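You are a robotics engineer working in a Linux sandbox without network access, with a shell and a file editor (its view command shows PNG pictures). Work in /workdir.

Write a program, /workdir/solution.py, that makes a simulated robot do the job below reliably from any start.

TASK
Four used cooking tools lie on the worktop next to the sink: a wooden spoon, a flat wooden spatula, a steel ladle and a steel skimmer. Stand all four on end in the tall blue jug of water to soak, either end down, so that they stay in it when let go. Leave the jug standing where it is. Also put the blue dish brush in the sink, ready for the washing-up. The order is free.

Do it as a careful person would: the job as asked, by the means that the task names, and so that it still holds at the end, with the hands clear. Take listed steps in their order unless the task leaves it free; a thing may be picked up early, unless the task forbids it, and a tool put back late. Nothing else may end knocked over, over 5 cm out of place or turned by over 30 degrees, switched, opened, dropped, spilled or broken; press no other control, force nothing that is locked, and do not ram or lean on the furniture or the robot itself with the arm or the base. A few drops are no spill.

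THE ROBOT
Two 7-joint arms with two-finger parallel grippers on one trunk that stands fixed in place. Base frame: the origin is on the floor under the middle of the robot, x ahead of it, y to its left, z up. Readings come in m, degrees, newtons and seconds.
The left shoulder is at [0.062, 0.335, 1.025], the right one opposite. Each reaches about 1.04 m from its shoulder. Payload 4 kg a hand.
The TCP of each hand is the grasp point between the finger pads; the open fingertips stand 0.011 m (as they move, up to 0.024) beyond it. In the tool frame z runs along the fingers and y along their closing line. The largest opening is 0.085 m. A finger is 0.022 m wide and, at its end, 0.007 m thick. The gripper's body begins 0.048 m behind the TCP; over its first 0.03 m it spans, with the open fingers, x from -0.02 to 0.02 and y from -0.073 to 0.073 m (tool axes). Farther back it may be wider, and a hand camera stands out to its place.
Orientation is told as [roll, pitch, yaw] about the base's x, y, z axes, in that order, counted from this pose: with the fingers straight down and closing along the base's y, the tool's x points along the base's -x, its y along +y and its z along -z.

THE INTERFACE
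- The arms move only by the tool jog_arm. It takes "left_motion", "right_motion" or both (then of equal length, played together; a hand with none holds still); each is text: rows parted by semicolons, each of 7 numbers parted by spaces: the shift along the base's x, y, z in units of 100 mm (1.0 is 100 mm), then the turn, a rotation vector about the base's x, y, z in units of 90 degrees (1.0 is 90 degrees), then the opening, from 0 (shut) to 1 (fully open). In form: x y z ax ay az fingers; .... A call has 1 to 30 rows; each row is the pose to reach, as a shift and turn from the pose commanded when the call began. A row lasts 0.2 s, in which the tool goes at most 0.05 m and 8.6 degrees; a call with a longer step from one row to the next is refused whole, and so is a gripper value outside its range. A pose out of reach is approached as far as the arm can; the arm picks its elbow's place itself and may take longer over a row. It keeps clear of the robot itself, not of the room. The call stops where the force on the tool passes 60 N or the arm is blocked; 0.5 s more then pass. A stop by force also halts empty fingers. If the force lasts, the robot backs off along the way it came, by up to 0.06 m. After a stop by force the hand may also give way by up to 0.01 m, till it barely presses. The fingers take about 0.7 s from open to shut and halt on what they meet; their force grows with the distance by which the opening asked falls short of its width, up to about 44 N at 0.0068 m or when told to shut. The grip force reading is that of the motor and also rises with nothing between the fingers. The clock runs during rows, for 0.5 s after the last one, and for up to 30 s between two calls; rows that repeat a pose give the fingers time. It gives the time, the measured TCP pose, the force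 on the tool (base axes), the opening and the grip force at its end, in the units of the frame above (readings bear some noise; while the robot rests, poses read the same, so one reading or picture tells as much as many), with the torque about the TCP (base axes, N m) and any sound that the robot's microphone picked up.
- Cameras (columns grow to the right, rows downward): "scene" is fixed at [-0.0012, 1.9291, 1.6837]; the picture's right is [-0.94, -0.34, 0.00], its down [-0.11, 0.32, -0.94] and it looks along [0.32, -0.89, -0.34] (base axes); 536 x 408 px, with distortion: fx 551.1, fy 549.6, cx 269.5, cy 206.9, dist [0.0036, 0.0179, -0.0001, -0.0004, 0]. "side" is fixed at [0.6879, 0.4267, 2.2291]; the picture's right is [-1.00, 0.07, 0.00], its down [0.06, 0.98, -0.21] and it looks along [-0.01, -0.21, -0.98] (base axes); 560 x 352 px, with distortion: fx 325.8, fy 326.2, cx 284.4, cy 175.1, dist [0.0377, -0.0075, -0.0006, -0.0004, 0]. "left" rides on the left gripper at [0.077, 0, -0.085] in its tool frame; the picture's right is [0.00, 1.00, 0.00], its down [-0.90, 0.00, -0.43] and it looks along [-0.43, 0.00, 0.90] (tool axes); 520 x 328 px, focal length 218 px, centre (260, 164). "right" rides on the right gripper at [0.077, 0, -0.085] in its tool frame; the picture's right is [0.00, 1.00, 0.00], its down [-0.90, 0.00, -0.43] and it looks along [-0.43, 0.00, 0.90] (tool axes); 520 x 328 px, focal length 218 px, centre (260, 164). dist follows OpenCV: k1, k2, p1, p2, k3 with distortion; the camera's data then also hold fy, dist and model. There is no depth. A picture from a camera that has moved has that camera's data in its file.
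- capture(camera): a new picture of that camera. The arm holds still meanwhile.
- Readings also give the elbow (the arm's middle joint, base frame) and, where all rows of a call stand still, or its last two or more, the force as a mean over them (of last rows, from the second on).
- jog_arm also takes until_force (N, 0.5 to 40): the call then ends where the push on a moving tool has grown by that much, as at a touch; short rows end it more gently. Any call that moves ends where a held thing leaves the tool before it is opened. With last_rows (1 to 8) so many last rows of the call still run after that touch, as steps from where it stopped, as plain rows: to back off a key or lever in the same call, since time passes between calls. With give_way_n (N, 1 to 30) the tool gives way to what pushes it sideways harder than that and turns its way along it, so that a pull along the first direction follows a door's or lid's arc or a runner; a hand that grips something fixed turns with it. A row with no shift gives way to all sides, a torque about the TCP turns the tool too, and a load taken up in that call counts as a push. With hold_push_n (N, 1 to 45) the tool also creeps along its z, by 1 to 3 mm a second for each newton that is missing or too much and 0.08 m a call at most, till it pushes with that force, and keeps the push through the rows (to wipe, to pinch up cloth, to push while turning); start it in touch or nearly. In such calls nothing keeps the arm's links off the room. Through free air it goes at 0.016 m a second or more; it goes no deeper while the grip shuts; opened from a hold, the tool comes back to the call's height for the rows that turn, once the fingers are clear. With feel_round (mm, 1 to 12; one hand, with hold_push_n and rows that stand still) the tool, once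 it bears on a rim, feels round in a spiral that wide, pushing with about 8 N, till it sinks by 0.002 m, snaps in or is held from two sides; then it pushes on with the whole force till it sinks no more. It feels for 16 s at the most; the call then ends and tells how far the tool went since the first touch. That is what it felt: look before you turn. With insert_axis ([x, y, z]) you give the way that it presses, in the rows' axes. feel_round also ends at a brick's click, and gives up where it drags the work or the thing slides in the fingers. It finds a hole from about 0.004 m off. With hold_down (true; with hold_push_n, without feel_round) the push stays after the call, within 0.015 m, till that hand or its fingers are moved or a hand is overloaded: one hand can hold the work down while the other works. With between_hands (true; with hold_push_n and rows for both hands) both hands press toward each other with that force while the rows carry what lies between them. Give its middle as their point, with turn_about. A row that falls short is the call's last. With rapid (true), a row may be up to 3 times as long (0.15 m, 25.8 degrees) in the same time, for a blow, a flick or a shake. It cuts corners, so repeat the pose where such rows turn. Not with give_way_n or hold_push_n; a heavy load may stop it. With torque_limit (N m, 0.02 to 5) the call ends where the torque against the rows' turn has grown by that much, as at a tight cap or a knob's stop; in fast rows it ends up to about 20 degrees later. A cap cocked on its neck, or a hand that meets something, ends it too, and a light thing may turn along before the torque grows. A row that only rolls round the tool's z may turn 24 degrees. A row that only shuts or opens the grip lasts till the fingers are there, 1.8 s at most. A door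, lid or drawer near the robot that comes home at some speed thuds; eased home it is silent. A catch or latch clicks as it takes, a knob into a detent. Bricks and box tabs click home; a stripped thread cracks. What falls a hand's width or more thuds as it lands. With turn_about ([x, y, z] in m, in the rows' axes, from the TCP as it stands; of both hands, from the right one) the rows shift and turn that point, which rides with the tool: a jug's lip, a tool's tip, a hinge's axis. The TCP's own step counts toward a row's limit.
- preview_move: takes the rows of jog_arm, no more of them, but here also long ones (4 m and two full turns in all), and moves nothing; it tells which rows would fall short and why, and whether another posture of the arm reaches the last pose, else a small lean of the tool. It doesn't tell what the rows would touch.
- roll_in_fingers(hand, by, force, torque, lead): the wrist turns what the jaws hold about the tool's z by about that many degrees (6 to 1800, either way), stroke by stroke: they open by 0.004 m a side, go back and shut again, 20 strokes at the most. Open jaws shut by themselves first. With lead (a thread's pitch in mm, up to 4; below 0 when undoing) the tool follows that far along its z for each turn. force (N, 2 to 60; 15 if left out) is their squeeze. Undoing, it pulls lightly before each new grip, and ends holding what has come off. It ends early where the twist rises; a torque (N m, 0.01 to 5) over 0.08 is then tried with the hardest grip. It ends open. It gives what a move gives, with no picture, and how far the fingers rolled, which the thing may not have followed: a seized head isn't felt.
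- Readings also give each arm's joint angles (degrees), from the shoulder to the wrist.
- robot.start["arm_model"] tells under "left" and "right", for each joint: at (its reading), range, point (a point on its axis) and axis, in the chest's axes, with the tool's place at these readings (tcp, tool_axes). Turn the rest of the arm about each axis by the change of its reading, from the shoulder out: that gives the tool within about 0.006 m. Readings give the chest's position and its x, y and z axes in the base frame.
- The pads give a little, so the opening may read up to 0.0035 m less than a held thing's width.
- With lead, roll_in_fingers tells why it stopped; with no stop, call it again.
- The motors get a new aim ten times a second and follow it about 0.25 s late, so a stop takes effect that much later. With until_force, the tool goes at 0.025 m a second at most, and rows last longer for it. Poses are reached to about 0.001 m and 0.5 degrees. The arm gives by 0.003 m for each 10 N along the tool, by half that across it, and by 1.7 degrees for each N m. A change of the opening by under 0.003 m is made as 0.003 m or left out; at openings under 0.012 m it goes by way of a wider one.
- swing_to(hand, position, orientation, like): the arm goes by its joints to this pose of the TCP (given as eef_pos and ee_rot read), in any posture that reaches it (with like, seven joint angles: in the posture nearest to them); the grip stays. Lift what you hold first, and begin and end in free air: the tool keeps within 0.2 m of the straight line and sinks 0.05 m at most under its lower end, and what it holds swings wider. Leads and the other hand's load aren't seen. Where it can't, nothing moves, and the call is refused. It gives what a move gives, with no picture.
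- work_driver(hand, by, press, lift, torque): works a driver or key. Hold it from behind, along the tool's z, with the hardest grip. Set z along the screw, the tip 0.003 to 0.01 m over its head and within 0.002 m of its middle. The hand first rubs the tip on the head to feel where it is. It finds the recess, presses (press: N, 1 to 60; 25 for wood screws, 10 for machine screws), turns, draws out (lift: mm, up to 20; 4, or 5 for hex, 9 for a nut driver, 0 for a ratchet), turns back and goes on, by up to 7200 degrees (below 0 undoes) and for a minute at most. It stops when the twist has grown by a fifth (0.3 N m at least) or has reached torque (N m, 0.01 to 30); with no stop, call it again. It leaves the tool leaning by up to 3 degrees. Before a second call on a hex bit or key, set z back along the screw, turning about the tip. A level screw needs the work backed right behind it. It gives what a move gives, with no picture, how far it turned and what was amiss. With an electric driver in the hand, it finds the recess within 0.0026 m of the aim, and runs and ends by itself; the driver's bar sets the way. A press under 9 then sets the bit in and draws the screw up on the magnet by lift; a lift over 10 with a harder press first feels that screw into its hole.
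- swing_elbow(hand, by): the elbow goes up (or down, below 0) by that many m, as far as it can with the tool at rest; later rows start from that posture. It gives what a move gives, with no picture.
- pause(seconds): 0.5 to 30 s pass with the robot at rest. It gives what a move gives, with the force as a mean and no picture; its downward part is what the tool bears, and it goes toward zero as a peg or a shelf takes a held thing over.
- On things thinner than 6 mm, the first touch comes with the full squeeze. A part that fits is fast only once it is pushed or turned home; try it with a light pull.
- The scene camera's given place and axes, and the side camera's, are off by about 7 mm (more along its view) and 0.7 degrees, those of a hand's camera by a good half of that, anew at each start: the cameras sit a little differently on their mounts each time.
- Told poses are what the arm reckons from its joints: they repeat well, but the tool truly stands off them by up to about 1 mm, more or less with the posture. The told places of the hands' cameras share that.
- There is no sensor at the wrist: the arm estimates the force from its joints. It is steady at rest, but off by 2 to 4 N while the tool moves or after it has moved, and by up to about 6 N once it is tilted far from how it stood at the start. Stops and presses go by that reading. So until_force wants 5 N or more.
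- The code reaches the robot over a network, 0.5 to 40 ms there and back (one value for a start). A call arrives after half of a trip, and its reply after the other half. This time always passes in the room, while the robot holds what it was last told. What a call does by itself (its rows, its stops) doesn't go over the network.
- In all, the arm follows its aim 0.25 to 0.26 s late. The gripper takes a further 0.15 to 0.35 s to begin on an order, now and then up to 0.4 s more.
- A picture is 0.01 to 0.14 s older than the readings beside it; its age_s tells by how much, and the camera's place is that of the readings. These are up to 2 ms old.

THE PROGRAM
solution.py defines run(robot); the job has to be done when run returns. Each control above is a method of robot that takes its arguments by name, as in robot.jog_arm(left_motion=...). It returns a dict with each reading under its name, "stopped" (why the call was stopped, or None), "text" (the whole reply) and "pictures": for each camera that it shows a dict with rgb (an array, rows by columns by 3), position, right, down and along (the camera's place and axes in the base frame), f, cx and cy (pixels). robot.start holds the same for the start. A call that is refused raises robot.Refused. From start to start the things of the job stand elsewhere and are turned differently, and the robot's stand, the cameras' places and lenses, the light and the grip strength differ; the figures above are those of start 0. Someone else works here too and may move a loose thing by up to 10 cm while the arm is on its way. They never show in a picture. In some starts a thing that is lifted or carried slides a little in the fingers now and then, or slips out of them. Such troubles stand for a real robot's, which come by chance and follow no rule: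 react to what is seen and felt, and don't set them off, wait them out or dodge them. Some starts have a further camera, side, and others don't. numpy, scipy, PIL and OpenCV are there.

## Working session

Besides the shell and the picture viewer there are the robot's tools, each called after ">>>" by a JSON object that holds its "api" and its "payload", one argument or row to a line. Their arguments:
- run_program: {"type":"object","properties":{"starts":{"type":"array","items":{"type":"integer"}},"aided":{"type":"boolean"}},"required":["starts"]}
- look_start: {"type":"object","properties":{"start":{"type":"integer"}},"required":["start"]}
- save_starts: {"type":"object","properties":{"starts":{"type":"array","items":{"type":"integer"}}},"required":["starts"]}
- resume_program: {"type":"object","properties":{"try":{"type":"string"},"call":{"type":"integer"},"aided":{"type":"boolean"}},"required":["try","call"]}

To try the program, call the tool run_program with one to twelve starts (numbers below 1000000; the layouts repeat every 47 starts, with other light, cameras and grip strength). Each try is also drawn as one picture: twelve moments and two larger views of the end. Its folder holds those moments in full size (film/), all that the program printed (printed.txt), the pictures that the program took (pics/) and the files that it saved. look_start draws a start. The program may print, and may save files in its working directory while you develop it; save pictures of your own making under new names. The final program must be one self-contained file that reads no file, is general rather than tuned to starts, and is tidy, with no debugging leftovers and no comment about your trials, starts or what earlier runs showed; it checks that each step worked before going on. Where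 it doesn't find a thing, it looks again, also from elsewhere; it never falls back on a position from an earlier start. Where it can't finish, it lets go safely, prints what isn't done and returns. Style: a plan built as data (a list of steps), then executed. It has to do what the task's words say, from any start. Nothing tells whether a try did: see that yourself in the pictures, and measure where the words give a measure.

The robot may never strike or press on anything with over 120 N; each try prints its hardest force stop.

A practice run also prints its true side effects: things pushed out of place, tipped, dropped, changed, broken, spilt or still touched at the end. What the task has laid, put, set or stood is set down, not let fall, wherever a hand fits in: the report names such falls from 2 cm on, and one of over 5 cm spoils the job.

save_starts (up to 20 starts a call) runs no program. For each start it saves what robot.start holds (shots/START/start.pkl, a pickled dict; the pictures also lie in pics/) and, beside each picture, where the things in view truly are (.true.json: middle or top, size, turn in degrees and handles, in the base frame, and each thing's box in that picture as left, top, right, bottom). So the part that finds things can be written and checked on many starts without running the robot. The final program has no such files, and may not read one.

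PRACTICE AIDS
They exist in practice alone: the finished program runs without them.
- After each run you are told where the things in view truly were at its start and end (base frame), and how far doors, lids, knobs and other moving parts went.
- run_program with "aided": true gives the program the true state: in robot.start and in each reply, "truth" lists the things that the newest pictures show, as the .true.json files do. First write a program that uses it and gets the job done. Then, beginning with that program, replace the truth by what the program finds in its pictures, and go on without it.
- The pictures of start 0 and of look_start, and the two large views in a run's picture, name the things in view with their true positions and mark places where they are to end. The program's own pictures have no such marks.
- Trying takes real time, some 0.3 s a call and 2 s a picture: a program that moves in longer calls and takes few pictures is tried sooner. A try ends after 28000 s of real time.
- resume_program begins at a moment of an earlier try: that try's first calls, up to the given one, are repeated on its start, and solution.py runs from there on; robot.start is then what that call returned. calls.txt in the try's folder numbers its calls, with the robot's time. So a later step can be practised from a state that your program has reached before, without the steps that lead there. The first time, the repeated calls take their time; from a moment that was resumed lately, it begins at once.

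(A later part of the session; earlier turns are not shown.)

View /tmp/m.png

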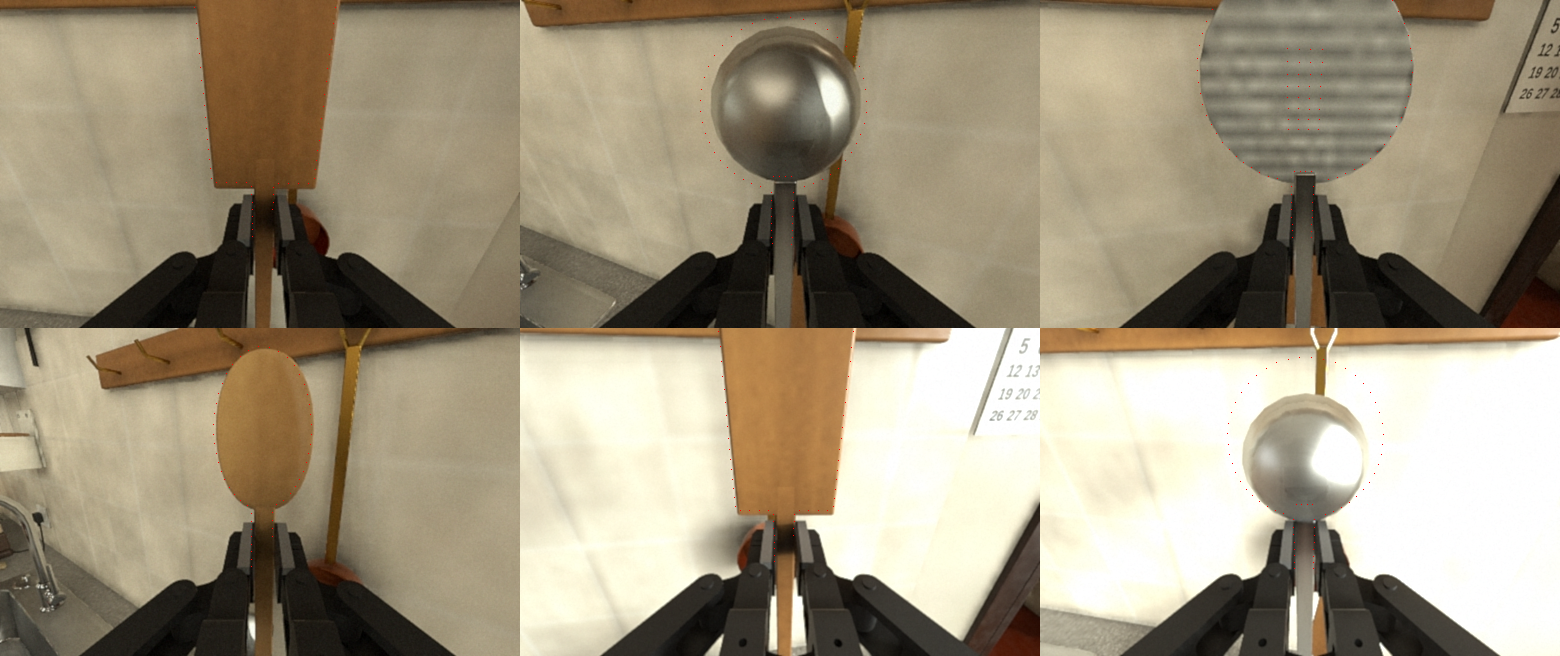

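```bash
cd /workdir; wc -l src/*.py dev/*.py; cat src/a_head.py src/b_shapes.py
```

```text
   91 src/a_head.py
  152 src/b_shapes.py
  119 src/c_arm.py
   92 src/d_world.py
  310 src/e_plan.py
  119 src/f_view.py
  189 src/g_fit.py
  148 dev/aided_job.py
   28 dev/base.py
   14 dev/collect.py
   41 dev/load.py
   15 dev/mont.py
   25 dev/plantest.py
   10 dev/tconv.py
    6 dev/truth.py
   21 dev/vis.py
 1380 total
"""Stand four cooking tools in the blue jug and put the dish brush in the sink."""
import itertools
from dataclasses import dataclass

import cv2
import numpy as np
from scipy import ndimage, optimize
from scipy.spatial.transform import Rotation

EX, EY, UP = np.eye(3)
FINGERS_DOWN = np.diag([-1.0, 1.0, -1.0])


class Trouble(Exception):
    """A step could not be done as planned."""


# ---------------------------------------------------------------- geometry

def unit(v):
    return v / np.linalg.norm(v, axis=-1, keepdims=True)


def heading(degrees):
    """Level unit vector(s) at this angle from the x axis."""
    a = np.radians(degrees)
    return np.stack([np.cos(a), np.sin(a), np.zeros_like(a)], -1)


def bearing(v):
    return np.degrees(np.arctan2(v[1], v[0]))


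def wrap(degrees):
    return (degrees + 180.0) % 360.0 - 180.0


def turn(axis, degrees):
    return Rotation.from_rotvec(np.multiply.outer(np.radians(degrees), axis)).as_matrix()


def frame(position, axes=np.eye(3)):
    pose = np.eye(4)
    pose[:3, :3], pose[:3, 3] = axes, position
    return pose


def shifted(pose, shift):
    return frame(pose[:3, 3] + shift, pose[:3, :3])


def carry(pose, points):
    """Points given in a frame (or in each of a stack of frames), told in its parent."""
    if np.ndim(points) == 1:
        return pose[..., :3, :3] @ points + pose[..., :3, 3]
    return points @ np.swapaxes(pose[..., :3, :3], -1, -2) + pose[..., None, :3, 3]


def difference(a, b):
    """Shift and rotation vector that lead from pose a to pose b."""
    return b[:3, 3] - a[:3, 3], Rotation.from_matrix(b[:3, :3] @ a[:3, :3].T).as_rotvec()


def between(a, b, step, step_degrees):
    """Evenly spaced poses after a, up to b."""
    shift, spin = difference(a, b)
    n = int(max(1, np.ceil(np.linalg.norm(shift) / step), np.ceil(np.degrees(np.linalg.norm(spin)) / step_degrees)))
    return [frame(a[:3, 3] + shift * k / n, Rotation.from_rotvec(spin * k / n).as_matrix() @ a[:3, :3])
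            for k in range(1, n + 1)]


def beads(a, b, radius, spacing=None):
    """Balls (x, y, z, r) that fill the rod from a to b."""
    n = int(np.ceil(np.linalg.norm(np.subtract(b, a)) / (spacing or 1.2 * radius))) + 1
    return np.c_[np.linspace(a, b, n), np.full(n, radius)]


def carry_balls(pose, balls):
    return np.c_[carry(pose, balls[:, :3]), balls[:, 3]]



def pieces(points, length):
    """A line through the points, cut into pieces of about this length, with four points on each."""
    run = np.append(0, np.cumsum(np.linalg.norm(np.diff(points, axis=0), axis=1)))
    n = 4 * max(1, round(run[-1] / length))
    return np.stack([np.interp((np.arange(n) + 0.5) / n * run[-1], run, v) for v in np.transpose(points)], -1).reshape(-1, 4, 3)


def arc(centre, x_radius, y_radius, first, last):
    return centre + heading(np.linspace(first, last, 40)) * [x_radius, y_radius, 0]

# ---------------------------------------------------------------- shapes of the things and of the room

WORKTOP = 0.9
SINK_FLOOR = 0.73
JUG_FLOOR, JUG_RIM, JUG_INNER, JUG_OUTER = 0.009, 0.19, 0.043, 0.048
LOOP, LOOP_WIDTH = 0.032, 0.024
HORIZON_DIP = 0.25    # slope down to the edge of the worktop that a steel bowl mirrors


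@dataclass(frozen=True)
class Utensil:
    """A flat tool. Its frame lies at the end of its hanging loop, x toward its head, z across its flat."""
    name: str
    material: str
    length: float
    neck: float
    handle_width: float
    head_width: float
    head_thickness: float
    head: str
    plain: float = 0.0

    @property
    def rest(self):
        """Height of its middle plane when it lies on a table."""
        return self.head_thickness / 2

    def spine(self, s):
        return np.array([s, 0.0, 0.0])

    def half_width(self, s):
        """Half of the head's width at s."""
        t = (2 * s - self.length - self.neck) / (self.length - self.neck)
        return self.head_width / 2 * (np.abs(t) <= 1 if self.head == "blade" else np.sqrt(np.clip(1 - t * t, 0, 1)))

    @property
    def balls(self):
        r = max(0.006, 0.8 * self.rest)
        parts = [beads([0.004, 0, 0], [self.neck, 0, 0], 0.005, 0.009), beads([0.016, -0.008, 0], [0.016, 0.008, 0], 0.004, 0.02)]
        for s in np.linspace(self.neck + r, self.length - r, 6):
            y = max(self.half_width(s) - r, 0)
            parts.append(beads([s, -y, 0], [s, y, 0], r, 0.016))
        return np.vstack(parts)

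    def outline(self, eye, lying=True):
        """Pieces of its outline, which run counterclockwise as seen from the eye."""
        w, h, start, end = self.handle_width / 2, self.head_width / 2, self.neck, self.length
        lines = [[[LOOP, -w, 0], [start, -w, 0]], [[start, w, 0], [LOOP, w, 0]], arc(LOOP / 2 * EX, LOOP / 2, LOOP_WIDTH / 2, 40, 320)]
        if self.head == "blade":
            corners = [[start, -w, 0], [start, -h, 0], [end, -h, 0], [end, h, 0], [start, h, 0], [start, w, 0]]
            lines += zip(corners, corners[1:])
        if self.head == "ribbed":
            lines += [[[s, -0.01, 0], [s, 0.01, 0]] for s in np.arange(start + 0.03, end - 0.03, 0.005)]
        if self.material == "grey":
            lines += [[[start + 0.007, -w, 0], [start + 0.007, w, 0]], [[LOOP, w, 0], [LOOP, -w, 0]]] * 2
        if eye[2] < 0:
            lines = [line[::-1] for line in lines]
        centre, radii = (start + end) / 2 * EX, np.array([(end - start) / 2, h, self.rest])
        if self.head != "blade":
            sight = (eye - centre) / radii
            across = unit(np.cross(sight, EX))
            ring = arc(0, 1, 1, -166, 166)[:, :2] @ [np.cross(across, unit(sight)), across]
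            lines.append(centre + radii * (sight / (sight @ sight) + ring * np.sqrt(1 - 1 / (sight @ sight))))
        if self.head == "mirror" and lying:
            horizon = (arc(0, 1, 1, -166, 166) - HORIZON_DIP * UP) * [1, np.sign(eye[2]), np.sign(eye[2])]
            lines.append(centre + radii * unit(unit(eye - centre) + unit(horizon)))
        return np.vstack([pieces(line, 0.02) for line in lines])


@dataclass(frozen=True)
class Brush:
    """The dish brush. Its frame lies on the table under its tail, x toward its head."""
    name: str
    length: float = 0.25
    handle_width: float = 0.022
    rest: float = 0.0
    material: str = "blue"
    plain: float = 0.0
    STATIONS = (0.005, 0.02, 0.06, 0.105, 0.125, 0.165, 0.195, 0.225)
    HEIGHTS = (0.007, 0.008, 0.013, 0.018, 0.022, 0.030, 0.032, 0.028)
    HALF_WIDTHS = (0.007, 0.012, 0.0135, 0.011, 0.010, 0.009, 0.009, 0.010)

    def spine(self, s):
        return np.array([s, 0 * s, np.interp(s, self.STATIONS, self.HEIGHTS)]).T

    @property
    def balls(self):
        s = np.linspace(0.01, 0.2, 14)
        return np.vstack([np.c_[self.spine(s), np.interp(s, self.STATIONS, self.HALF_WIDTHS)], [0.225, 0, 0.022, 0.025]])

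    def outline(self, eye, lying=True):
        s = np.linspace(0.012, 0.2, 30)
        across = np.outer(np.interp(s, self.STATIONS, self.HALF_WIDTHS), EY)
        lines = [self.spine(s) - across, arc([0.224, 0, 0.027], 0.02, 0.02, -140, 140), (self.spine(s) + across)[::-1],
                 arc(self.spine(0.011), 0.011, 0.011, 90, 270)]
        return np.vstack([pieces(line, 0.02) for line in lines])


class Jug:
    """Its frame lies on the table under its axis, x toward its handle."""
    material = "blue"
    HANDLE = np.array([[0.05, 0, 0.165], [0.08, 0, 0.165], [0.09, 0, 0.155], [0.09, 0, 0.065], [0.08, 0, 0.055], [0.05, 0, 0.05]])

    def outline(self, eye, lying=True):
        toward = bearing(eye)
        half = np.degrees(np.arccos(JUG_OUTER / max(np.hypot(*eye[:2]), 0.05)))
        foot = arc(0.003 * UP, JUG_OUTER - 0.003, JUG_OUTER - 0.003, toward - half, toward + half)
        rim = arc(JUG_RIM * UP, JUG_OUTER, JUG_OUTER, toward + half, toward + 360 - half)
        return np.vstack([pieces(line, 0.02) for line in (foot, [foot[-1], rim[0]], rim, [rim[-1], foot[0]])])


class Kitchen:
    """Its frame lies on the floor under the middle of the sink, x toward the wall."""
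    material = "grey"

    def outline(self, eye, lying=True):
        lines = [[(FRONT_EDGE, 0.5), (FRONT_EDGE, END_EDGE)], [(FRONT_EDGE, END_EDGE), (WALL, END_EDGE)], [(WALL, END_EDGE), (WALL, 0.5)]]
        for x, y in ((0.186, 0.228), (-0.186, -0.228)):
            lines += [[(x, -0.8 * y), (x, 0.8 * y)], [(0.8 * x, y), (-0.8 * x, y)]]
        return np.vstack([pieces(np.c_[line, [WORKTOP] * 2], 0.07) for line in lines])


SPATULA = Utensil("wooden spatula", "wood", 0.320, 0.232, 0.012, 0.056, 0.004, "blade")
SPOON = Utensil("wooden spoon", "wood", 0.310, 0.230, 0.012, 0.050, 0.010, "oval")
LADLE = Utensil("ladle", "grey", 0.318, 0.242, 0.012, 0.074, 0.026, "mirror")
SKIMMER = Utensil("skimmer", "grey", 0.338, 0.242, 0.012, 0.096, 0.004, "ribbed")
BRUSH, JUG, KITCHEN = Brush("dish brush"), Jug(), Kitchen()

FRONT_EDGE, WALL, END_EDGE = -0.31, 0.353, -1.005
SINK_HALF = (0.173, 0.218)
FURNITURE = np.array([
    [[FRONT_EDGE, END_EDGE, 0], [WALL, -SINK_HALF[1], WORKTOP]],
    [[FRONT_EDGE, SINK_HALF[1], 0], [WALL, 2, WORKTOP]],
    [[FRONT_EDGE, -0.3, 0], [-SINK_HALF[0], 0.3, WORKTOP + 0.003]],
    [[SINK_HALF[0], -0.3, 0], [WALL, 0.3, WORKTOP + 0.003]],
    [[FRONT_EDGE, -0.3, 0], [WALL, 0.3, SINK_FLOOR]],
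    [[WALL, -2, 0], [1, 2, 3]],
    [[0.02, -0.025, 1.11], [0.27, 0.025, 1.28]],      # tap spout
    [[0.19, -0.11, 0.9], [0.29, 0.05, 1.15]],         # tap body and lever
    [[0.285, -0.765, 1.155], [WALL, -0.675, 1.25]],   # pan that hangs on the wall
    [[0.315, -0.735, 1.25], [WALL, -0.705, 1.45]],    # its handle
    [[0.28, -0.96, 1.44], [WALL, -0.25, 1.55]],       # hook rail
    [[0.15, -1.05, 1.6], [WALL, 0.3, 2.0]],           # shelf
    [[0.0, 0.25, 1.4], [WALL, 2, 2.2]],               # wall cupboard
    [[-0.25, 0.33, 0.9], [WALL, 2, 1.3]],             # things beyond the sink
])
TRUNK = np.array([[[-0.12, -0.43, 0.0], [0.15, 0.43, 0.76]], [[-0.14, -0.05, 0.7], [0.02, 0.05, 1.7]],
                  [[-0.14, -0.1, 1.45], [0.1, 0.1, 1.75]]])
JUG_FITTINGS = np.vstack([beads([0.09, 0, 0.06], [0.09, 0, 0.16], 0.01), beads([0.05, 0, 0.165], [0.08, 0, 0.165], 0.01),
                          beads([0.05, 0, 0.05], [0.08, 0, 0.055], 0.01), [-0.055, 0, 0.183, 0.007]])
```

```bash
cd /workdir; cat src/c_arm.py src/d_world.py
```

```text
# ---------------------------------------------------------------- the arms

CAMERA_PLACE = np.array([0.077, 0.0, -0.085])
CAMERA_AXES = np.array([[0.0, -0.902, -0.431], [1.0, 0.0, 0.0], [0.0, -0.431, 0.902]])


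def fingertip_reach(opening):
    """How far the fingertips stand beyond the TCP."""
    return 0.0245 - 0.057 * (1 - np.sqrt(1 - ((opening / 2 - 0.005) / 0.057) ** 2))


def euler_zyz(m, sign):
    return (np.arctan2(sign * m[..., 1, 2], sign * m[..., 0, 2]),
            sign * np.arccos(np.clip(m[..., 2, 2], -1, 1)),
            np.arctan2(sign * m[..., 2, 1], -sign * m[..., 2, 0]))


class Arm:
    """One arm: its kinematics, its newest readings and its plain motions."""

    UPPER, FORE, HAND = 0.4208, 0.3143, 0.3095
    STRETCH = 0.729
    SWIVELS = np.radians(np.arange(-80.0, 81.0, 10.0)) + 1e-3

    def __init__(self, robot, side):
        self.robot, self.side = robot, side
        model = robot.start["arm_model"][side]
        chest = frame(robot.start["chest position"], np.transpose(robot.start["chest axes"]))
        self.model_joints = np.array(model["at"])
        self.limits = np.array(model["range"])
        self.joint_points = carry(chest, np.array(model["point"]))
        self.joint_axes = unit(np.array(model["axis"]) @ chest[:3, :3].T)
        self.model_tcp = chest @ frame(model["tcp"], np.transpose(model["tool_axes"]))
        self.shoulder = np.append(self.joint_points[0, :2], self.joint_points[1, 2])
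        mirror = np.sign(self.joint_axes[0, 2])
        self.signs = np.array([mirror, 1, -mirror, 1, -mirror, 1, -mirror])
        self.opening = 0.085
        self.mount = np.eye(4)
        self.read(robot.start)

    def read(self, reply):
        angles = Rotation.from_euler("xyz", reply[self.side + "_ee_rot"], degrees=True)
        self.pose = frame(reply[self.side + "_eef_pos"], angles.as_matrix() @ FINGERS_DOWN)
        self.joints = np.array(reply[self.side + "_joint angles"])
        self.width = reply[self.side + "_gripper_width"]
        self.force = np.array(reply[self.side + "_wrist_force"])
        self.reply = reply
        return reply["stopped"]

    def forward(self, joints):
        """Elbow places and TCP poses for rows of joint angles."""
        pose = np.tile(np.eye(4), (len(joints), 1, 1))
        for i, (point, axis) in enumerate(zip(self.joint_points, self.joint_axes)):
            if i == 3:
                elbow = carry(pose, point)
            step = np.tile(np.eye(4), (len(joints), 1, 1))
            step[:, :3, :3] = turn(axis, joints[:, i] - self.model_joints[i])
            step[:, :3, 3] = point - step[:, :3, :3] @ point
            pose = pose @ step
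        return elbow, pose @ self.model_tcp

    def extension(self, pose):
        """Distance from the shoulder to the wrist at this TCP pose."""
        return np.linalg.norm(pose[..., :3, 3] - self.HAND * pose[..., :3, 2] - self.shoulder, axis=-1)

    def postures(self, pose):
        """Joint angles that reach a pose with the elbow up, the easiest first, and their strain."""
        if not 0.27 < self.extension(pose) < self.STRETCH:
            return np.zeros((0, 7)), np.zeros(0)
        reach = pose[:3, 3] - self.HAND * pose[:3, 2] - self.shoulder
        d, along = np.linalg.norm(reach), unit(reach)
        rise = unit(UP - along * along[2])
        run = (d * d + self.UPPER ** 2 - self.FORE ** 2) / (2 * d)
        elbow = run * along + np.sqrt(self.UPPER ** 2 - run ** 2) * (
            np.outer(np.cos(self.SWIVELS), rise) + np.outer(np.sin(self.SWIVELS), np.cross(along, rise)))
        upper, fore = unit(elbow), unit(reach - elbow)
        hinge = unit(np.cross(upper, fore))
        at_shoulder = np.stack([np.cross(hinge, upper), hinge, upper], -1)
        at_wrist = np.stack([np.cross(hinge, fore), hinge, fore], 1) @ pose[:3, :3] @ np.diag([-1.0, -1.0, 1.0])
        bend = np.arccos(np.sum(upper * fore, -1))
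        joints = np.degrees(np.vstack([np.stack([*euler_zyz(at_shoulder, a), bend, *euler_zyz(at_wrist, b)], -1)
                                       for a in (1, -1) for b in (1, -1)])) * self.signs
        room = np.minimum(joints - self.limits[:, 0], self.limits[:, 1] - joints)
        strain = (np.tile(self.SWIVELS, 4) ** 2 + ((joints[:, [0, 2, 4]] / 120) ** 2).sum(1)
                  + (np.clip(1 - room / 25, 0, None) ** 2).sum(1))
        order = [i for i in np.argsort(strain) if room[i].min() > 4]
        return joints[order], strain[order]

    def rows(self, poses):
        return "; ".join(" ".join("%.4f" % v for v in (*shift * 10, *spin / (np.pi / 2), self.opening / 0.085))
                         for shift, spin in (difference(self.pose, pose) for pose in poses))

    def glide(self, waypoints, step=0.025, step_degrees=5.0, **options):
        """Go through the waypoints in straight lines; gives the reason for a stop, or None."""
        poses = []
        for waypoint in waypoints:
            poses += between(poses[-1] if poses else self.pose, waypoint, step, step_degrees)
        for first in range(0, len(poses), 30):
            batch = poses[first:first + 30]
            if first and np.linalg.norm(batch[0][:3, 3] - self.pose[:3, 3]) > step + 0.015:
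                return "fell short"
            stopped = self.read(self.robot.jog_arm(**{self.side + "_motion": self.rows(batch)}, **options))
            if stopped:
                return stopped
        return None

    def set_fingers(self, opening):
        self.opening = opening
        self.read(self.robot.jog_arm(**{self.side + "_motion": self.rows([self.pose] * 3)}))

    def swing(self, pose, joints):
        m = pose[:3, :3] @ FINGERS_DOWN
        yaw = np.degrees(np.arctan2(m[1, 0], m[0, 0]))
        m = turn(UP, -yaw) @ m
        angles = [np.degrees(np.arctan2(-m[1, 2], m[1, 1])), np.degrees(np.arctan2(-m[2, 0], m[0, 0])), yaw]
        return self.read(self.robot.swing_to(hand=self.side, position=pose[:3, 3].tolist(),
                                             orientation=[float(a) for a in angles], like=joints.tolist()))


# ---------------------------------------------------------------- what is where, and what is in the way

def finger_balls(opening):
    tip = fingertip_reach(opening)
    return np.array([[x, side * (opening / 2 + 0.004), tip - back, 0.005]
                     for side in (1, -1) for x in (0.006, -0.006) for back in (0.005, 0.017, 0.029)])


def hand_balls(opening):
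    tip = fingertip_reach(opening)
    links = [[0, side * y, z, r] for side in (1, -1)
             for y, z, r in ((opening / 2 + 0.011, tip - 0.05, 0.016), (0.022 + 0.42 * opening, -0.047, 0.019),
                             (0.042 + 0.13 * opening, -0.072, 0.02), (0, -0.06, 0.021))]
    cameras = [[0.082, 0.01, -0.103, 0.02], [0.082, -0.01, -0.103, 0.02], [0.055, 0, -0.12, 0.015],
               [0.055, 0.025, -0.16, 0.026], [0.055, -0.025, -0.16, 0.026]]
    return np.vstack([links, cameras, [0, 0, -0.095, 0.034], beads([0, 0, -0.13], [0, 0, -0.31], 0.046)])


def link_balls(arm, elbows, poses):
    """Balls round the upper arm and the forearm, for each of a stack of postures."""
    wrists = poses[:, :3, 3] - arm.HAND * poses[:, :3, 2]
    t = np.linspace(0, 1, 6)[None, :, None]
    centres = np.concatenate([arm.shoulder + (0.3 + 0.7 * t) * (elbows - arm.shoulder)[:, None],
                              elbows[:, None] + t * (wrists - elbows)[:, None]], 1)
    return np.concatenate([centres, np.full((*centres.shape[:2], 1), 0.06)], -1)


def ride(poses, balls):
    """Balls that ride on each of a stack of poses."""
    radii = np.broadcast_to(balls[:, 3:], (len(poses), len(balls), 1))
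    return np.concatenate([carry(poses, balls[:, :3]), radii], -1)


def gap_to_boxes(points, radii, boxes):
    out = np.maximum(boxes[:, 0] - points[..., None, :], points[..., None, :] - boxes[:, 1])
    distance = np.linalg.norm(np.maximum(out, 0), axis=-1) + np.minimum(out.max(-1), 0)
    return (distance.min(-1) - radii).min(-1)


def gap_to_balls(balls, others):
    if not len(others):
        return np.full(len(balls), 1.0)
    points = balls[..., :3]
    square = (points ** 2).sum(-1)[..., None] + (others[:, :3] ** 2).sum(-1) - 2 * points @ others[:, :3].T
    return (np.sqrt(np.maximum(square, 0)) - others[:, 3] - balls[..., 3:]).min((-1, -2))


class World:
    """The places of the room and its things. Gaps are told for stacks of balls, one value for each stack row."""

    def __init__(self):
        self.kitchen = None
        self.jug = None
        self.lying = {}
        self.soaking = {}
        self.clutter = np.zeros((0, 4))

    def local(self, points):
        return carry(np.linalg.inv(self.kitchen), points)

    def furniture_gap(self, balls):
        return gap_to_boxes(self.local(balls[..., :3]), balls[..., 3], FURNITURE)

    def jug_gap(self, balls):
        if self.jug is None:
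            return np.full(len(balls), 1.0)
        offset = balls[..., :3] - self.jug[:3, 3]
        section = np.stack([np.hypot(offset[..., 0], offset[..., 1]), offset[..., 2]], -1)
        wall = gap_to_boxes(section, balls[..., 3], np.array([[[JUG_INNER, 0], [JUG_OUTER, JUG_RIM]]]))
        return np.minimum(wall, gap_to_balls(balls, carry_balls(self.jug, JUG_FITTINGS)))

    def balls_of(self, places, but=None):
        return np.vstack([np.zeros((0, 4))] + [carry_balls(pose, thing.balls) for thing, pose in places.items() if thing != but])

    def soaking_gap(self, balls):
        return gap_to_balls(balls, self.balls_of(self.soaking))

    def lying_gap(self, balls, but=None):
        return gap_to_balls(balls, np.vstack([self.clutter, self.balls_of(self.lying, but)]))

    def loose_gap(self, balls, but=None):
        return np.minimum.reduce([self.jug_gap(balls), self.soaking_gap(balls), self.lying_gap(balls, but)])

    def gap(self, balls, but=None):
        return np.minimum(self.furniture_gap(balls), self.loose_gap(balls, but))

    def over_worktop(self, points, margin):
        """Whether points lie over the bare worktop beside the sink, by this margin."""
        x, y = np.moveaxis(self.local(points), -1, 0)[:2]
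        return (x > FRONT_EDGE + margin) & (x < WALL - margin) & (y > END_EDGE + margin) & (y < -0.27 - margin)
```

```bash
cd /workdir; cat src/e_plan.py
```

```text
# ---------------------------------------------------------------- planning

@dataclass
class Grasp:
    arm: Arm
    thing: object
    pose: np.ndarray      # the TCP as the fingers shut
    hold: np.ndarray      # the thing in the hand's frame
    opening: float
    floor_gap: float      # the lowest fingertip corner over the worktop
    way: tuple            # station, flip, pitch, roll, skew
    cost: float


def make_grasp(arm, thing, place, way):
    """The grasp at a station along the handle, with the hand pitched along it, rolled about it and skewed across it."""
    station, flip, pitch, roll, skew = way
    line = unit(place[:3, 0] * [1, 1, 0])
    x = turn(UP, skew) @ line * flip
    axes = np.c_[x, np.cross(x, UP), -UP] @ turn(EX, roll) @ turn(EY, pitch)
    contact = carry(place, thing.spine(station))
    width = thing.handle_width
    slack = 0.026 if thing is BRUSH else 0.02
    opening = min(0.085, (width + 0.022 * abs(np.sin(np.radians(skew)))) / np.cos(np.radians(skew)) + slack)
    shut = fingertip_reach(width)
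    droop = max(0.011 * abs(axes[2, 0]) + (w / 2 + 0.007) * abs(axes[2, 1]) + (shut - fingertip_reach(w)) * axes[2, 2]
                for w in np.linspace(width, opening, 4))
    room = contact[2] - WORKTOP - droop
    bite = min(0.014 if thing is BRUSH else 0.008, (room - 0.0008) / -axes[2, 2])
    pose = frame(contact + axes[:, 2] * (bite - shut), axes)
    aligned = frame(contact) @ frame([0, 0, 0], turn(UP, skew)) @ frame(-contact) @ place
    if thing is BRUSH:
        cost = (abs(station - 0.14) / 0.05) ** 2 + (pitch / 35) ** 2 + (roll / 15) ** 2 + (skew / 20) ** 2
        cost += 4 * max(0.0, 1 - bite / 0.008) + 100 * (bite < 0.002)
    else:
        play = np.clip((contact[2] - WORKTOP - 0.001) / 0.003, 0.3, 2.5)
        cost = abs(station - thing.neck + 0.017) / 0.05 + (pitch / 8 / max(play, 0.7)) ** 2 + (roll / 4 / play) ** 2 + (skew / 12) ** 2
    return Grasp(arm, thing, pose, np.linalg.inv(pose) @ aligned, opening, room + bite * axes[2, 2], way, cost + 0.2 * (flip < 0))


def back_off(pose, distance):
    return shifted(pose, -distance * pose[:3, 2])


def lifted(arm, pose, height):
    """A pose higher up, drawn toward the shoulder as far as the arm's length demands."""
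    inward = unit((arm.shoulder - pose[:3, 3]) * [1, 1, 0])
    for pull in np.arange(0.0, 0.2, 0.005):
        result = shifted(pose, height * UP + pull * inward)
        if arm.extension(result) < min(arm.STRETCH - 0.003, max(arm.extension(pose), 0.715)):
            break
    return result


class Planner:
    """Chooses grasps, places and ways that the arms reach and that keep clear of the room."""

    def __init__(self, world, arms):
        self.world, self.arms = world, arms

    def posture(self, arm, poses, near=None):
        """Joint angles for the first pose from which the arm can go through all the poses, or None."""
        joints, cost = arm.postures(poses[0])
        if near is not None and len(joints):
            cost = cost + (((joints - near) / 150) ** 2).sum(1)
        now, alive = joints, np.ones(len(joints), bool)
        for pose in poses[1:]:
            options, strain = arm.postures(pose)
            if not len(options) or not len(joints):
                return None
            jump = np.abs(now[:, None] - options).max(-1)
            pick = (jump + 10 * strain).argmin(1)
            alive &= jump[np.arange(len(now)), pick] < 75
            now, cost = options[pick], cost + strain[pick] / len(poses)
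        for i in [i for i in np.argsort(cost) if alive[i]][:8]:
            if self.world.gap(link_balls(arm, *arm.forward(np.array([joints[i], now[i]])))).min() > 0.03:
                return joints[i]
        return None

    def hand_gap(self, poses, opening, but=None):
        """The least gap of the hand; its fingertips may come down to the furniture."""
        poses = np.array(poses)
        return min(self.world.gap(ride(poses, hand_balls(opening)), but).min(),
                   self.world.loose_gap(ride(poses, finger_balls(opening)), but).min() + 0.004)

    def grasp_is_free(self, grasp):
        arm, pose = grasp.arm, grasp.pose
        if arm.extension(pose) > arm.STRETCH - 0.005:
            return False
        poses = [lifted(arm, pose, 0.05), lifted(arm, pose, 0.025), pose]
        if self.hand_gap(poses, grasp.opening, grasp.thing) < 0.006:
            return False
        own = carry_balls(pose @ grasp.hold, grasp.thing.balls)
        if gap_to_balls(ride(pose[None], hand_balls(grasp.opening)), own)[0] < 0.003:
            return False
        if grasp.way[4] and not self.may_swivel(grasp):
            return False
        return self.posture(arm, poses) is not None

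    def may_swivel(self, grasp):
        """Whether the thing has room to turn into line as the fingers shut on it askew."""
        sweep = between(self.world.lying[grasp.thing], grasp.pose @ grasp.hold, 1.0, 8.0)
        balls = ride(np.array([shifted(pose, 0.02 * UP) for pose in sweep]), grasp.thing.balls)
        return self.world.gap(balls, grasp.thing).min() > 0.003

    def nearest_arm(self, point):
        return min(self.arms, key=lambda arm: np.linalg.norm(arm.shoulder - point))

    def finishers(self, thing):
        """The arms that may take a thing to its goal."""
        return self.arms if thing is BRUSH else [self.nearest_arm(self.world.jug[:3, 3])]

    def grasps(self, arms, thing, place, ways, limit):
        """The free grasps among the ways, the soundest first."""
        options = [make_grasp(arm, thing, place, way) for way in ways for arm in arms]
        options = [g for g in options if g.cost < limit and g.arm.extension(g.pose) < g.arm.STRETCH]
        for grasp in options:
            grasp.cost += 30 * max(0.0, grasp.arm.extension(grasp.pose) - 0.7)
        return (g for g in sorted(options, key=lambda g: g.cost) if self.grasp_is_free(g))

    # -- ways through the air

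    def body_gap(self, arm, joints, load):
        """Gaps of the arm, its hand and its load from everything, for rows of joint angles."""
        elbows, poses = arm.forward(joints)
        riders = np.vstack([hand_balls(arm.width), finger_balls(arm.width)[::3], load])
        balls = np.concatenate([ride(poses, riders), link_balls(arm, elbows, poses)], 1)
        other = next(a for a in self.arms if a is not arm)
        robot = np.vstack([link_balls(other, *other.forward(other.joints[None]))[0], carry_balls(other.pose, hand_balls(other.width)),
                           beads(other.shoulder, other.shoulder - 0.28 * UP, 0.06)])
        column = beads(arm.shoulder + 0.05 * UP, arm.shoulder - 0.28 * UP, 0.06)
        return np.minimum.reduce([self.world.gap(balls), gap_to_boxes(balls[..., :3], balls[..., 3], TRUNK),
                                  gap_to_balls(balls, robot), gap_to_balls(balls[:, :len(riders)], column)])

    def route(self, arm, goal, load):
        """Postures between which straight joint moves lead clear of everything to the goal, or None."""
        start = arm.joints
        at_ends = self.body_gap(arm, np.array([start, goal]), load)

        def clear(corners):
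            path = np.vstack([np.linspace(a, b, int(np.abs(b - a).max() / 4) + 2) for a, b in zip(corners, corners[1:])])
            from_ends = np.abs(path[:, None] - [start, goal]).max(-1)
            wanted = np.minimum(0.035, (at_ends - 0.004 + 0.0006 * from_ends).min(1))
            if len(load) and not self.over_furniture(arm.forward(path)[1][:, :3, 3]):
                return False
            return all((self.body_gap(arm, path[k::4], load) > wanted[k::4]).all() for k in range(min(4, len(path))))

        if clear([start, goal]):
            return [goal]
        random = np.random.default_rng(0)
        for spread in np.repeat([8, 15, 25, 40], 40):
            shares = np.sort(random.uniform(0, 1, random.integers(1, 3)))
            detour = random.normal(0, spread, 7) * [0.6, 0.6, 0.4, 0.8, 0.5, 1, 0.5] - spread * np.eye(7)[1]
            vias = np.clip(start + np.outer(shares, goal - start) + detour, arm.limits[:, 0] + 12, arm.limits[:, 1] - 5)
            if clear([start, *vias, goal]):
                return [*vias, goal]
        return None

    def over_furniture(self, points):
        """Whether a load on this path stays over the worktop or the sink, as far as its ends do."""
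        x, y = self.world.local(points).T[:2]
        inside = np.minimum(x - FRONT_EDGE, y - END_EDGE)
        return inside.min() > min(0.05, inside[0] - 0.02, inside[-1] - 0.02)

    def vantage(self, arm, target, distance, axes, load, column=0.0):
        """A pose near these axes from which the hand's camera sees the target, and its posture."""
        sideways = unit(np.cross(target - arm.shoulder, UP))
        sight = unit(CAMERA_AXES @ [column, -0.15, 1.0])
        for tilt, farther in itertools.product((0, 10, 20, 30, 40, 50), (0.0, 0.05, 0.1)):
            leaning = turn(sideways, tilt) @ axes
            pose = frame(target - leaning @ (CAMERA_PLACE + (distance + farther) * sight), leaning)
            joints = self.posture(arm, [pose], arm.joints)
            if joints is not None and self.body_gap(arm, joints[None], load)[0] > 0.03:
                return pose, joints
        return None

    # -- into the jug

    def insertion(self, arm, thing, hold, quick=False):
        """TCP poses that lower a tool, loop first, into the jug and lean it on the rim; None if there are none."""
        floor = self.world.jug[:3, 3] + JUG_FLOOR * UP
        away = bearing(floor - arm.shoulder)
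        if np.linalg.norm((floor - arm.shoulder)[:2]) > 1.06:
            return None
        taken = [bearing(pose[:3, 0]) for pose in self.world.soaking.values()]
        face = -np.sign(hold[2, 2])
        from_hand = np.linalg.inv(hold)
        options = []
        for side, approach, lean, tip_in in itertools.product(range(-100, 101, 20), range(-45, 46, 15), (21, 17, 12, 7), (0, 7, 14)):
            if abs(side - approach) > 75:
                continue
            toward, back = heading(away + side), -heading(away + approach) * face
            upright = np.c_[UP, np.cross(back, UP), back]
            tilts = [turn(np.cross(heading(away), UP), tip_in), turn(np.cross(heading(away), UP), tip_in / 3),
                     turn(np.cross(UP, toward), 3), turn(np.cross(UP, toward), lean)]
            tips = [floor - 0.008 * toward + (JUG_RIM + 0.015) * UP, floor - 0.02 * toward + 0.09 * UP,
                    floor - 0.028 * toward, floor - 0.028 * toward]
            poses = np.array([frame(tip, tilt @ upright) @ from_hand for tip, tilt in zip(tips, tilts)])
            stretch = arm.extension(poses).max()
            if stretch < arm.STRETCH - 0.004:
                crowding = sum(max(0.0, 1 - abs(wrap(away + side - other)) / 45) for other in taken)
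                cost = ((abs(side) - 20) / 60) ** 2 + (approach / 60) ** 2 + ((side - approach) / 90) ** 2 + 3 * crowding
                options.append((cost + ((21 - lean) / 8) ** 2 + tip_in / 20 + 20 * max(0.0, stretch - 0.71), poses))
        best, least = None, np.inf
        for cost, poses in sorted(options, key=lambda option: option[0]):
            if cost >= least or (quick and best is not None):
                break
            cost += self.insertion_risk(thing, hold, poses)
            if cost < least and self.posture(arm, poses) is not None:
                best, least = poses, cost
        return best

    def insertion_risk(self, thing, hold, poses):
        """A cost for passing near the jug, the wall and the tools that already stand in it."""
        world = self.world
        path = np.array([poses[0]] + [p for a, b in zip(poses, poses[1:]) for p in between(a, b, 0.025, 7.0)])
        hand = ride(np.array([*path, back_off(poses[-1], 0.04)]), np.vstack([hand_balls(0.03), finger_balls(0.02)]))
        tool = ride(path @ hold, thing.balls)
        firm = min(world.jug_gap(hand).min() - 0.003, world.jug_gap(tool).min() + 0.003,
                   world.furniture_gap(hand).min() - 0.01, world.furniture_gap(tool[:, 8:]).min() - 0.006)
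        if firm < 0:
            return np.inf
        nearness = [max(0.0, 1 - firm / 0.008), max(0.0, 1 - world.soaking_gap(hand).min() / 0.015),
                    max(0.0, 1 - world.soaking_gap(tool[:-2]).min() / 0.008), max(0.0, -world.soaking_gap(tool[-2:]).min() / 0.008)]
        return np.dot([1.0, 2.0, 1.0, 0.5], np.square(nearness))

    # -- into the sink, or onto the worktop

    def sink_placement(self, arm, hold):
        """TCP poses over the sink and on its floor that lay the brush down; None if there are none."""
        options = []
        for x, y, yaw, tilt in itertools.product(np.linspace(-0.1, 0.1, 7), np.linspace(-0.13, 0.13, 7), range(0, 360, 15), (0, 7, -7, 14, -14)):
            ends = np.abs([x, y]) + np.abs(heading(float(yaw))[:2]) * BRUSH.length / 2
            spare = (np.array(SINK_HALF) - 0.045 - ends).min()
            if spare > 0:
                rise = abs(np.sin(np.radians(tilt))) * BRUSH.length / 2
                place = self.world.kitchen @ frame([x, y, SINK_FLOOR + rise], turn(UP, yaw) @ turn(EY, tilt)) @ frame([-BRUSH.length / 2, 0, 0])
                pose = place @ np.linalg.inv(hold)
                if arm.extension(pose) < arm.STRETCH - 0.005:
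                    askew = wrap(bearing(pose[:3, 0] + pose[:3, 2] * [1, 1, 0]) - bearing(pose[:3, 3] - arm.shoulder))
                    options.append((abs(tilt) / 5 + (askew / 120) ** 2 - 10 * min(spare, 0.03) + 30 * max(0.0, arm.extension(pose) - 0.7), pose))
        for _, pose in sorted(options, key=lambda option: option[0]):
            if self.hand_gap([pose], 0.05) < 0.012:
                continue
            poses = [lifted(arm, pose, height) for height in (0.22, 0.15, 0.08, 0.03)] + [pose]
            if (self.hand_gap(poses[:-1], 0.05) > 0.02 and self.world.gap(ride(np.array(poses[:-1]) @ hold, BRUSH.balls)).min() > 0.02
                    and self.posture(arm, poses) is not None):
                return np.array(poses)
        return None

    def final_move(self, thing, place, limit):
        """The soundest grasp from which the thing can go straight to its goal, or None."""
        if thing is BRUSH:
            ways = itertools.product((0.11, 0.14, 0.165), (1, -1), range(0, 51, 10), range(-24, 25, 8), (0, 15, -15))
        else:
            ways = itertools.product([thing.neck - 0.017], [1], range(-15, 16, 5), range(-12, 13, 4), [0])
        failures = dict.fromkeys(self.arms, 0)
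        for grasp in self.grasps(self.finishers(thing), thing, place, ways, limit):
            if failures[grasp.arm] < 5:
                if (self.sink_placement(grasp.arm, grasp.hold) if thing is BRUSH
                        else self.insertion(grasp.arm, thing, grasp.hold, quick=True)) is not None:
                    return grasp
                failures[grasp.arm] += 1
        return None

    def relay_grasps(self, thing):
        stations = (0.05, 0.08, 0.11, 0.14, 0.165) if thing is BRUSH else (0.055, 0.1, 0.15, 0.19, thing.neck - 0.017)
        rolls = range(-24, 25, 8)
        ways = itertools.product(stations, (1, -1), range(0, 56, 5 if thing is BRUSH else 10), rolls, range(-60, 61, 15))
        return self.grasps(self.arms, thing, self.world.lying[thing], ways, 60)

    def relay_place(self, grasp):
        """The TCP pose at which this grasp can lay the thing down handily for the final move, or None."""
        world, thing, arm = self.world, grasp.thing, grasp.arm
        held = grasp.pose @ grasp.hold
        middle = carry(held, thing.spine(thing.length / 2)) * [1, 1, 0]
        options = []
        for x, y, yaw in itertools.product(np.arange(-0.22, 0.2, 0.04), np.arange(-0.9, -0.3, 0.04), range(-120, 121, 20)):
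            spot = carry(world.kitchen, np.array([x, y, 0]))
            move = frame(spot, turn(UP, yaw)) @ frame(-middle)
            pose, place = move @ grasp.pose, move @ held
            neck = carry(place, thing.spine(0.14 if thing is BRUSH else thing.neck))
            distance = min(np.linalg.norm((neck - a.shoulder)[:2]) for a in self.finishers(thing))
            if arm.extension(pose) < arm.STRETCH - 0.01 and world.over_worktop(carry(place, thing.balls[:, :3]), 0.035).all():
                options.append((np.linalg.norm(spot - middle) + abs(yaw) / 300 + 4 * max(0.0, distance - 0.64), pose, place))
        tried = 0
        for _, pose, place in sorted(options, key=lambda option: option[0]):
            balls = carry_balls(place, thing.balls)[None]
            poses = [lifted(arm, pose, 0.05), pose]
            if (world.lying_gap(balls, thing)[0] > 0.025 and world.jug_gap(balls)[0] > 0.05
                    and self.hand_gap(poses, grasp.opening, thing) > 0.006 and self.posture(arm, poses) is not None):
                if self.final_move(thing, place, 1.5) is not None:
                    return pose
                tried += 1
                if tried > 12:
                    break
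        return None

    def next_move(self, thing):
        """A grasp, and the pose at which to lay the thing down again if it cannot yet go to its goal."""
        grasp = self.final_move(thing, self.world.lying[thing], 5.0 if thing is BRUSH else 1.5)
        if grasp is not None:
            return grasp, None
        for grasp in itertools.islice(self.relay_grasps(thing), 12):
            pose = self.relay_place(grasp)
            if pose is not None:
                return grasp, pose
        raise Trouble("no way to take the %s" % thing.name)
```

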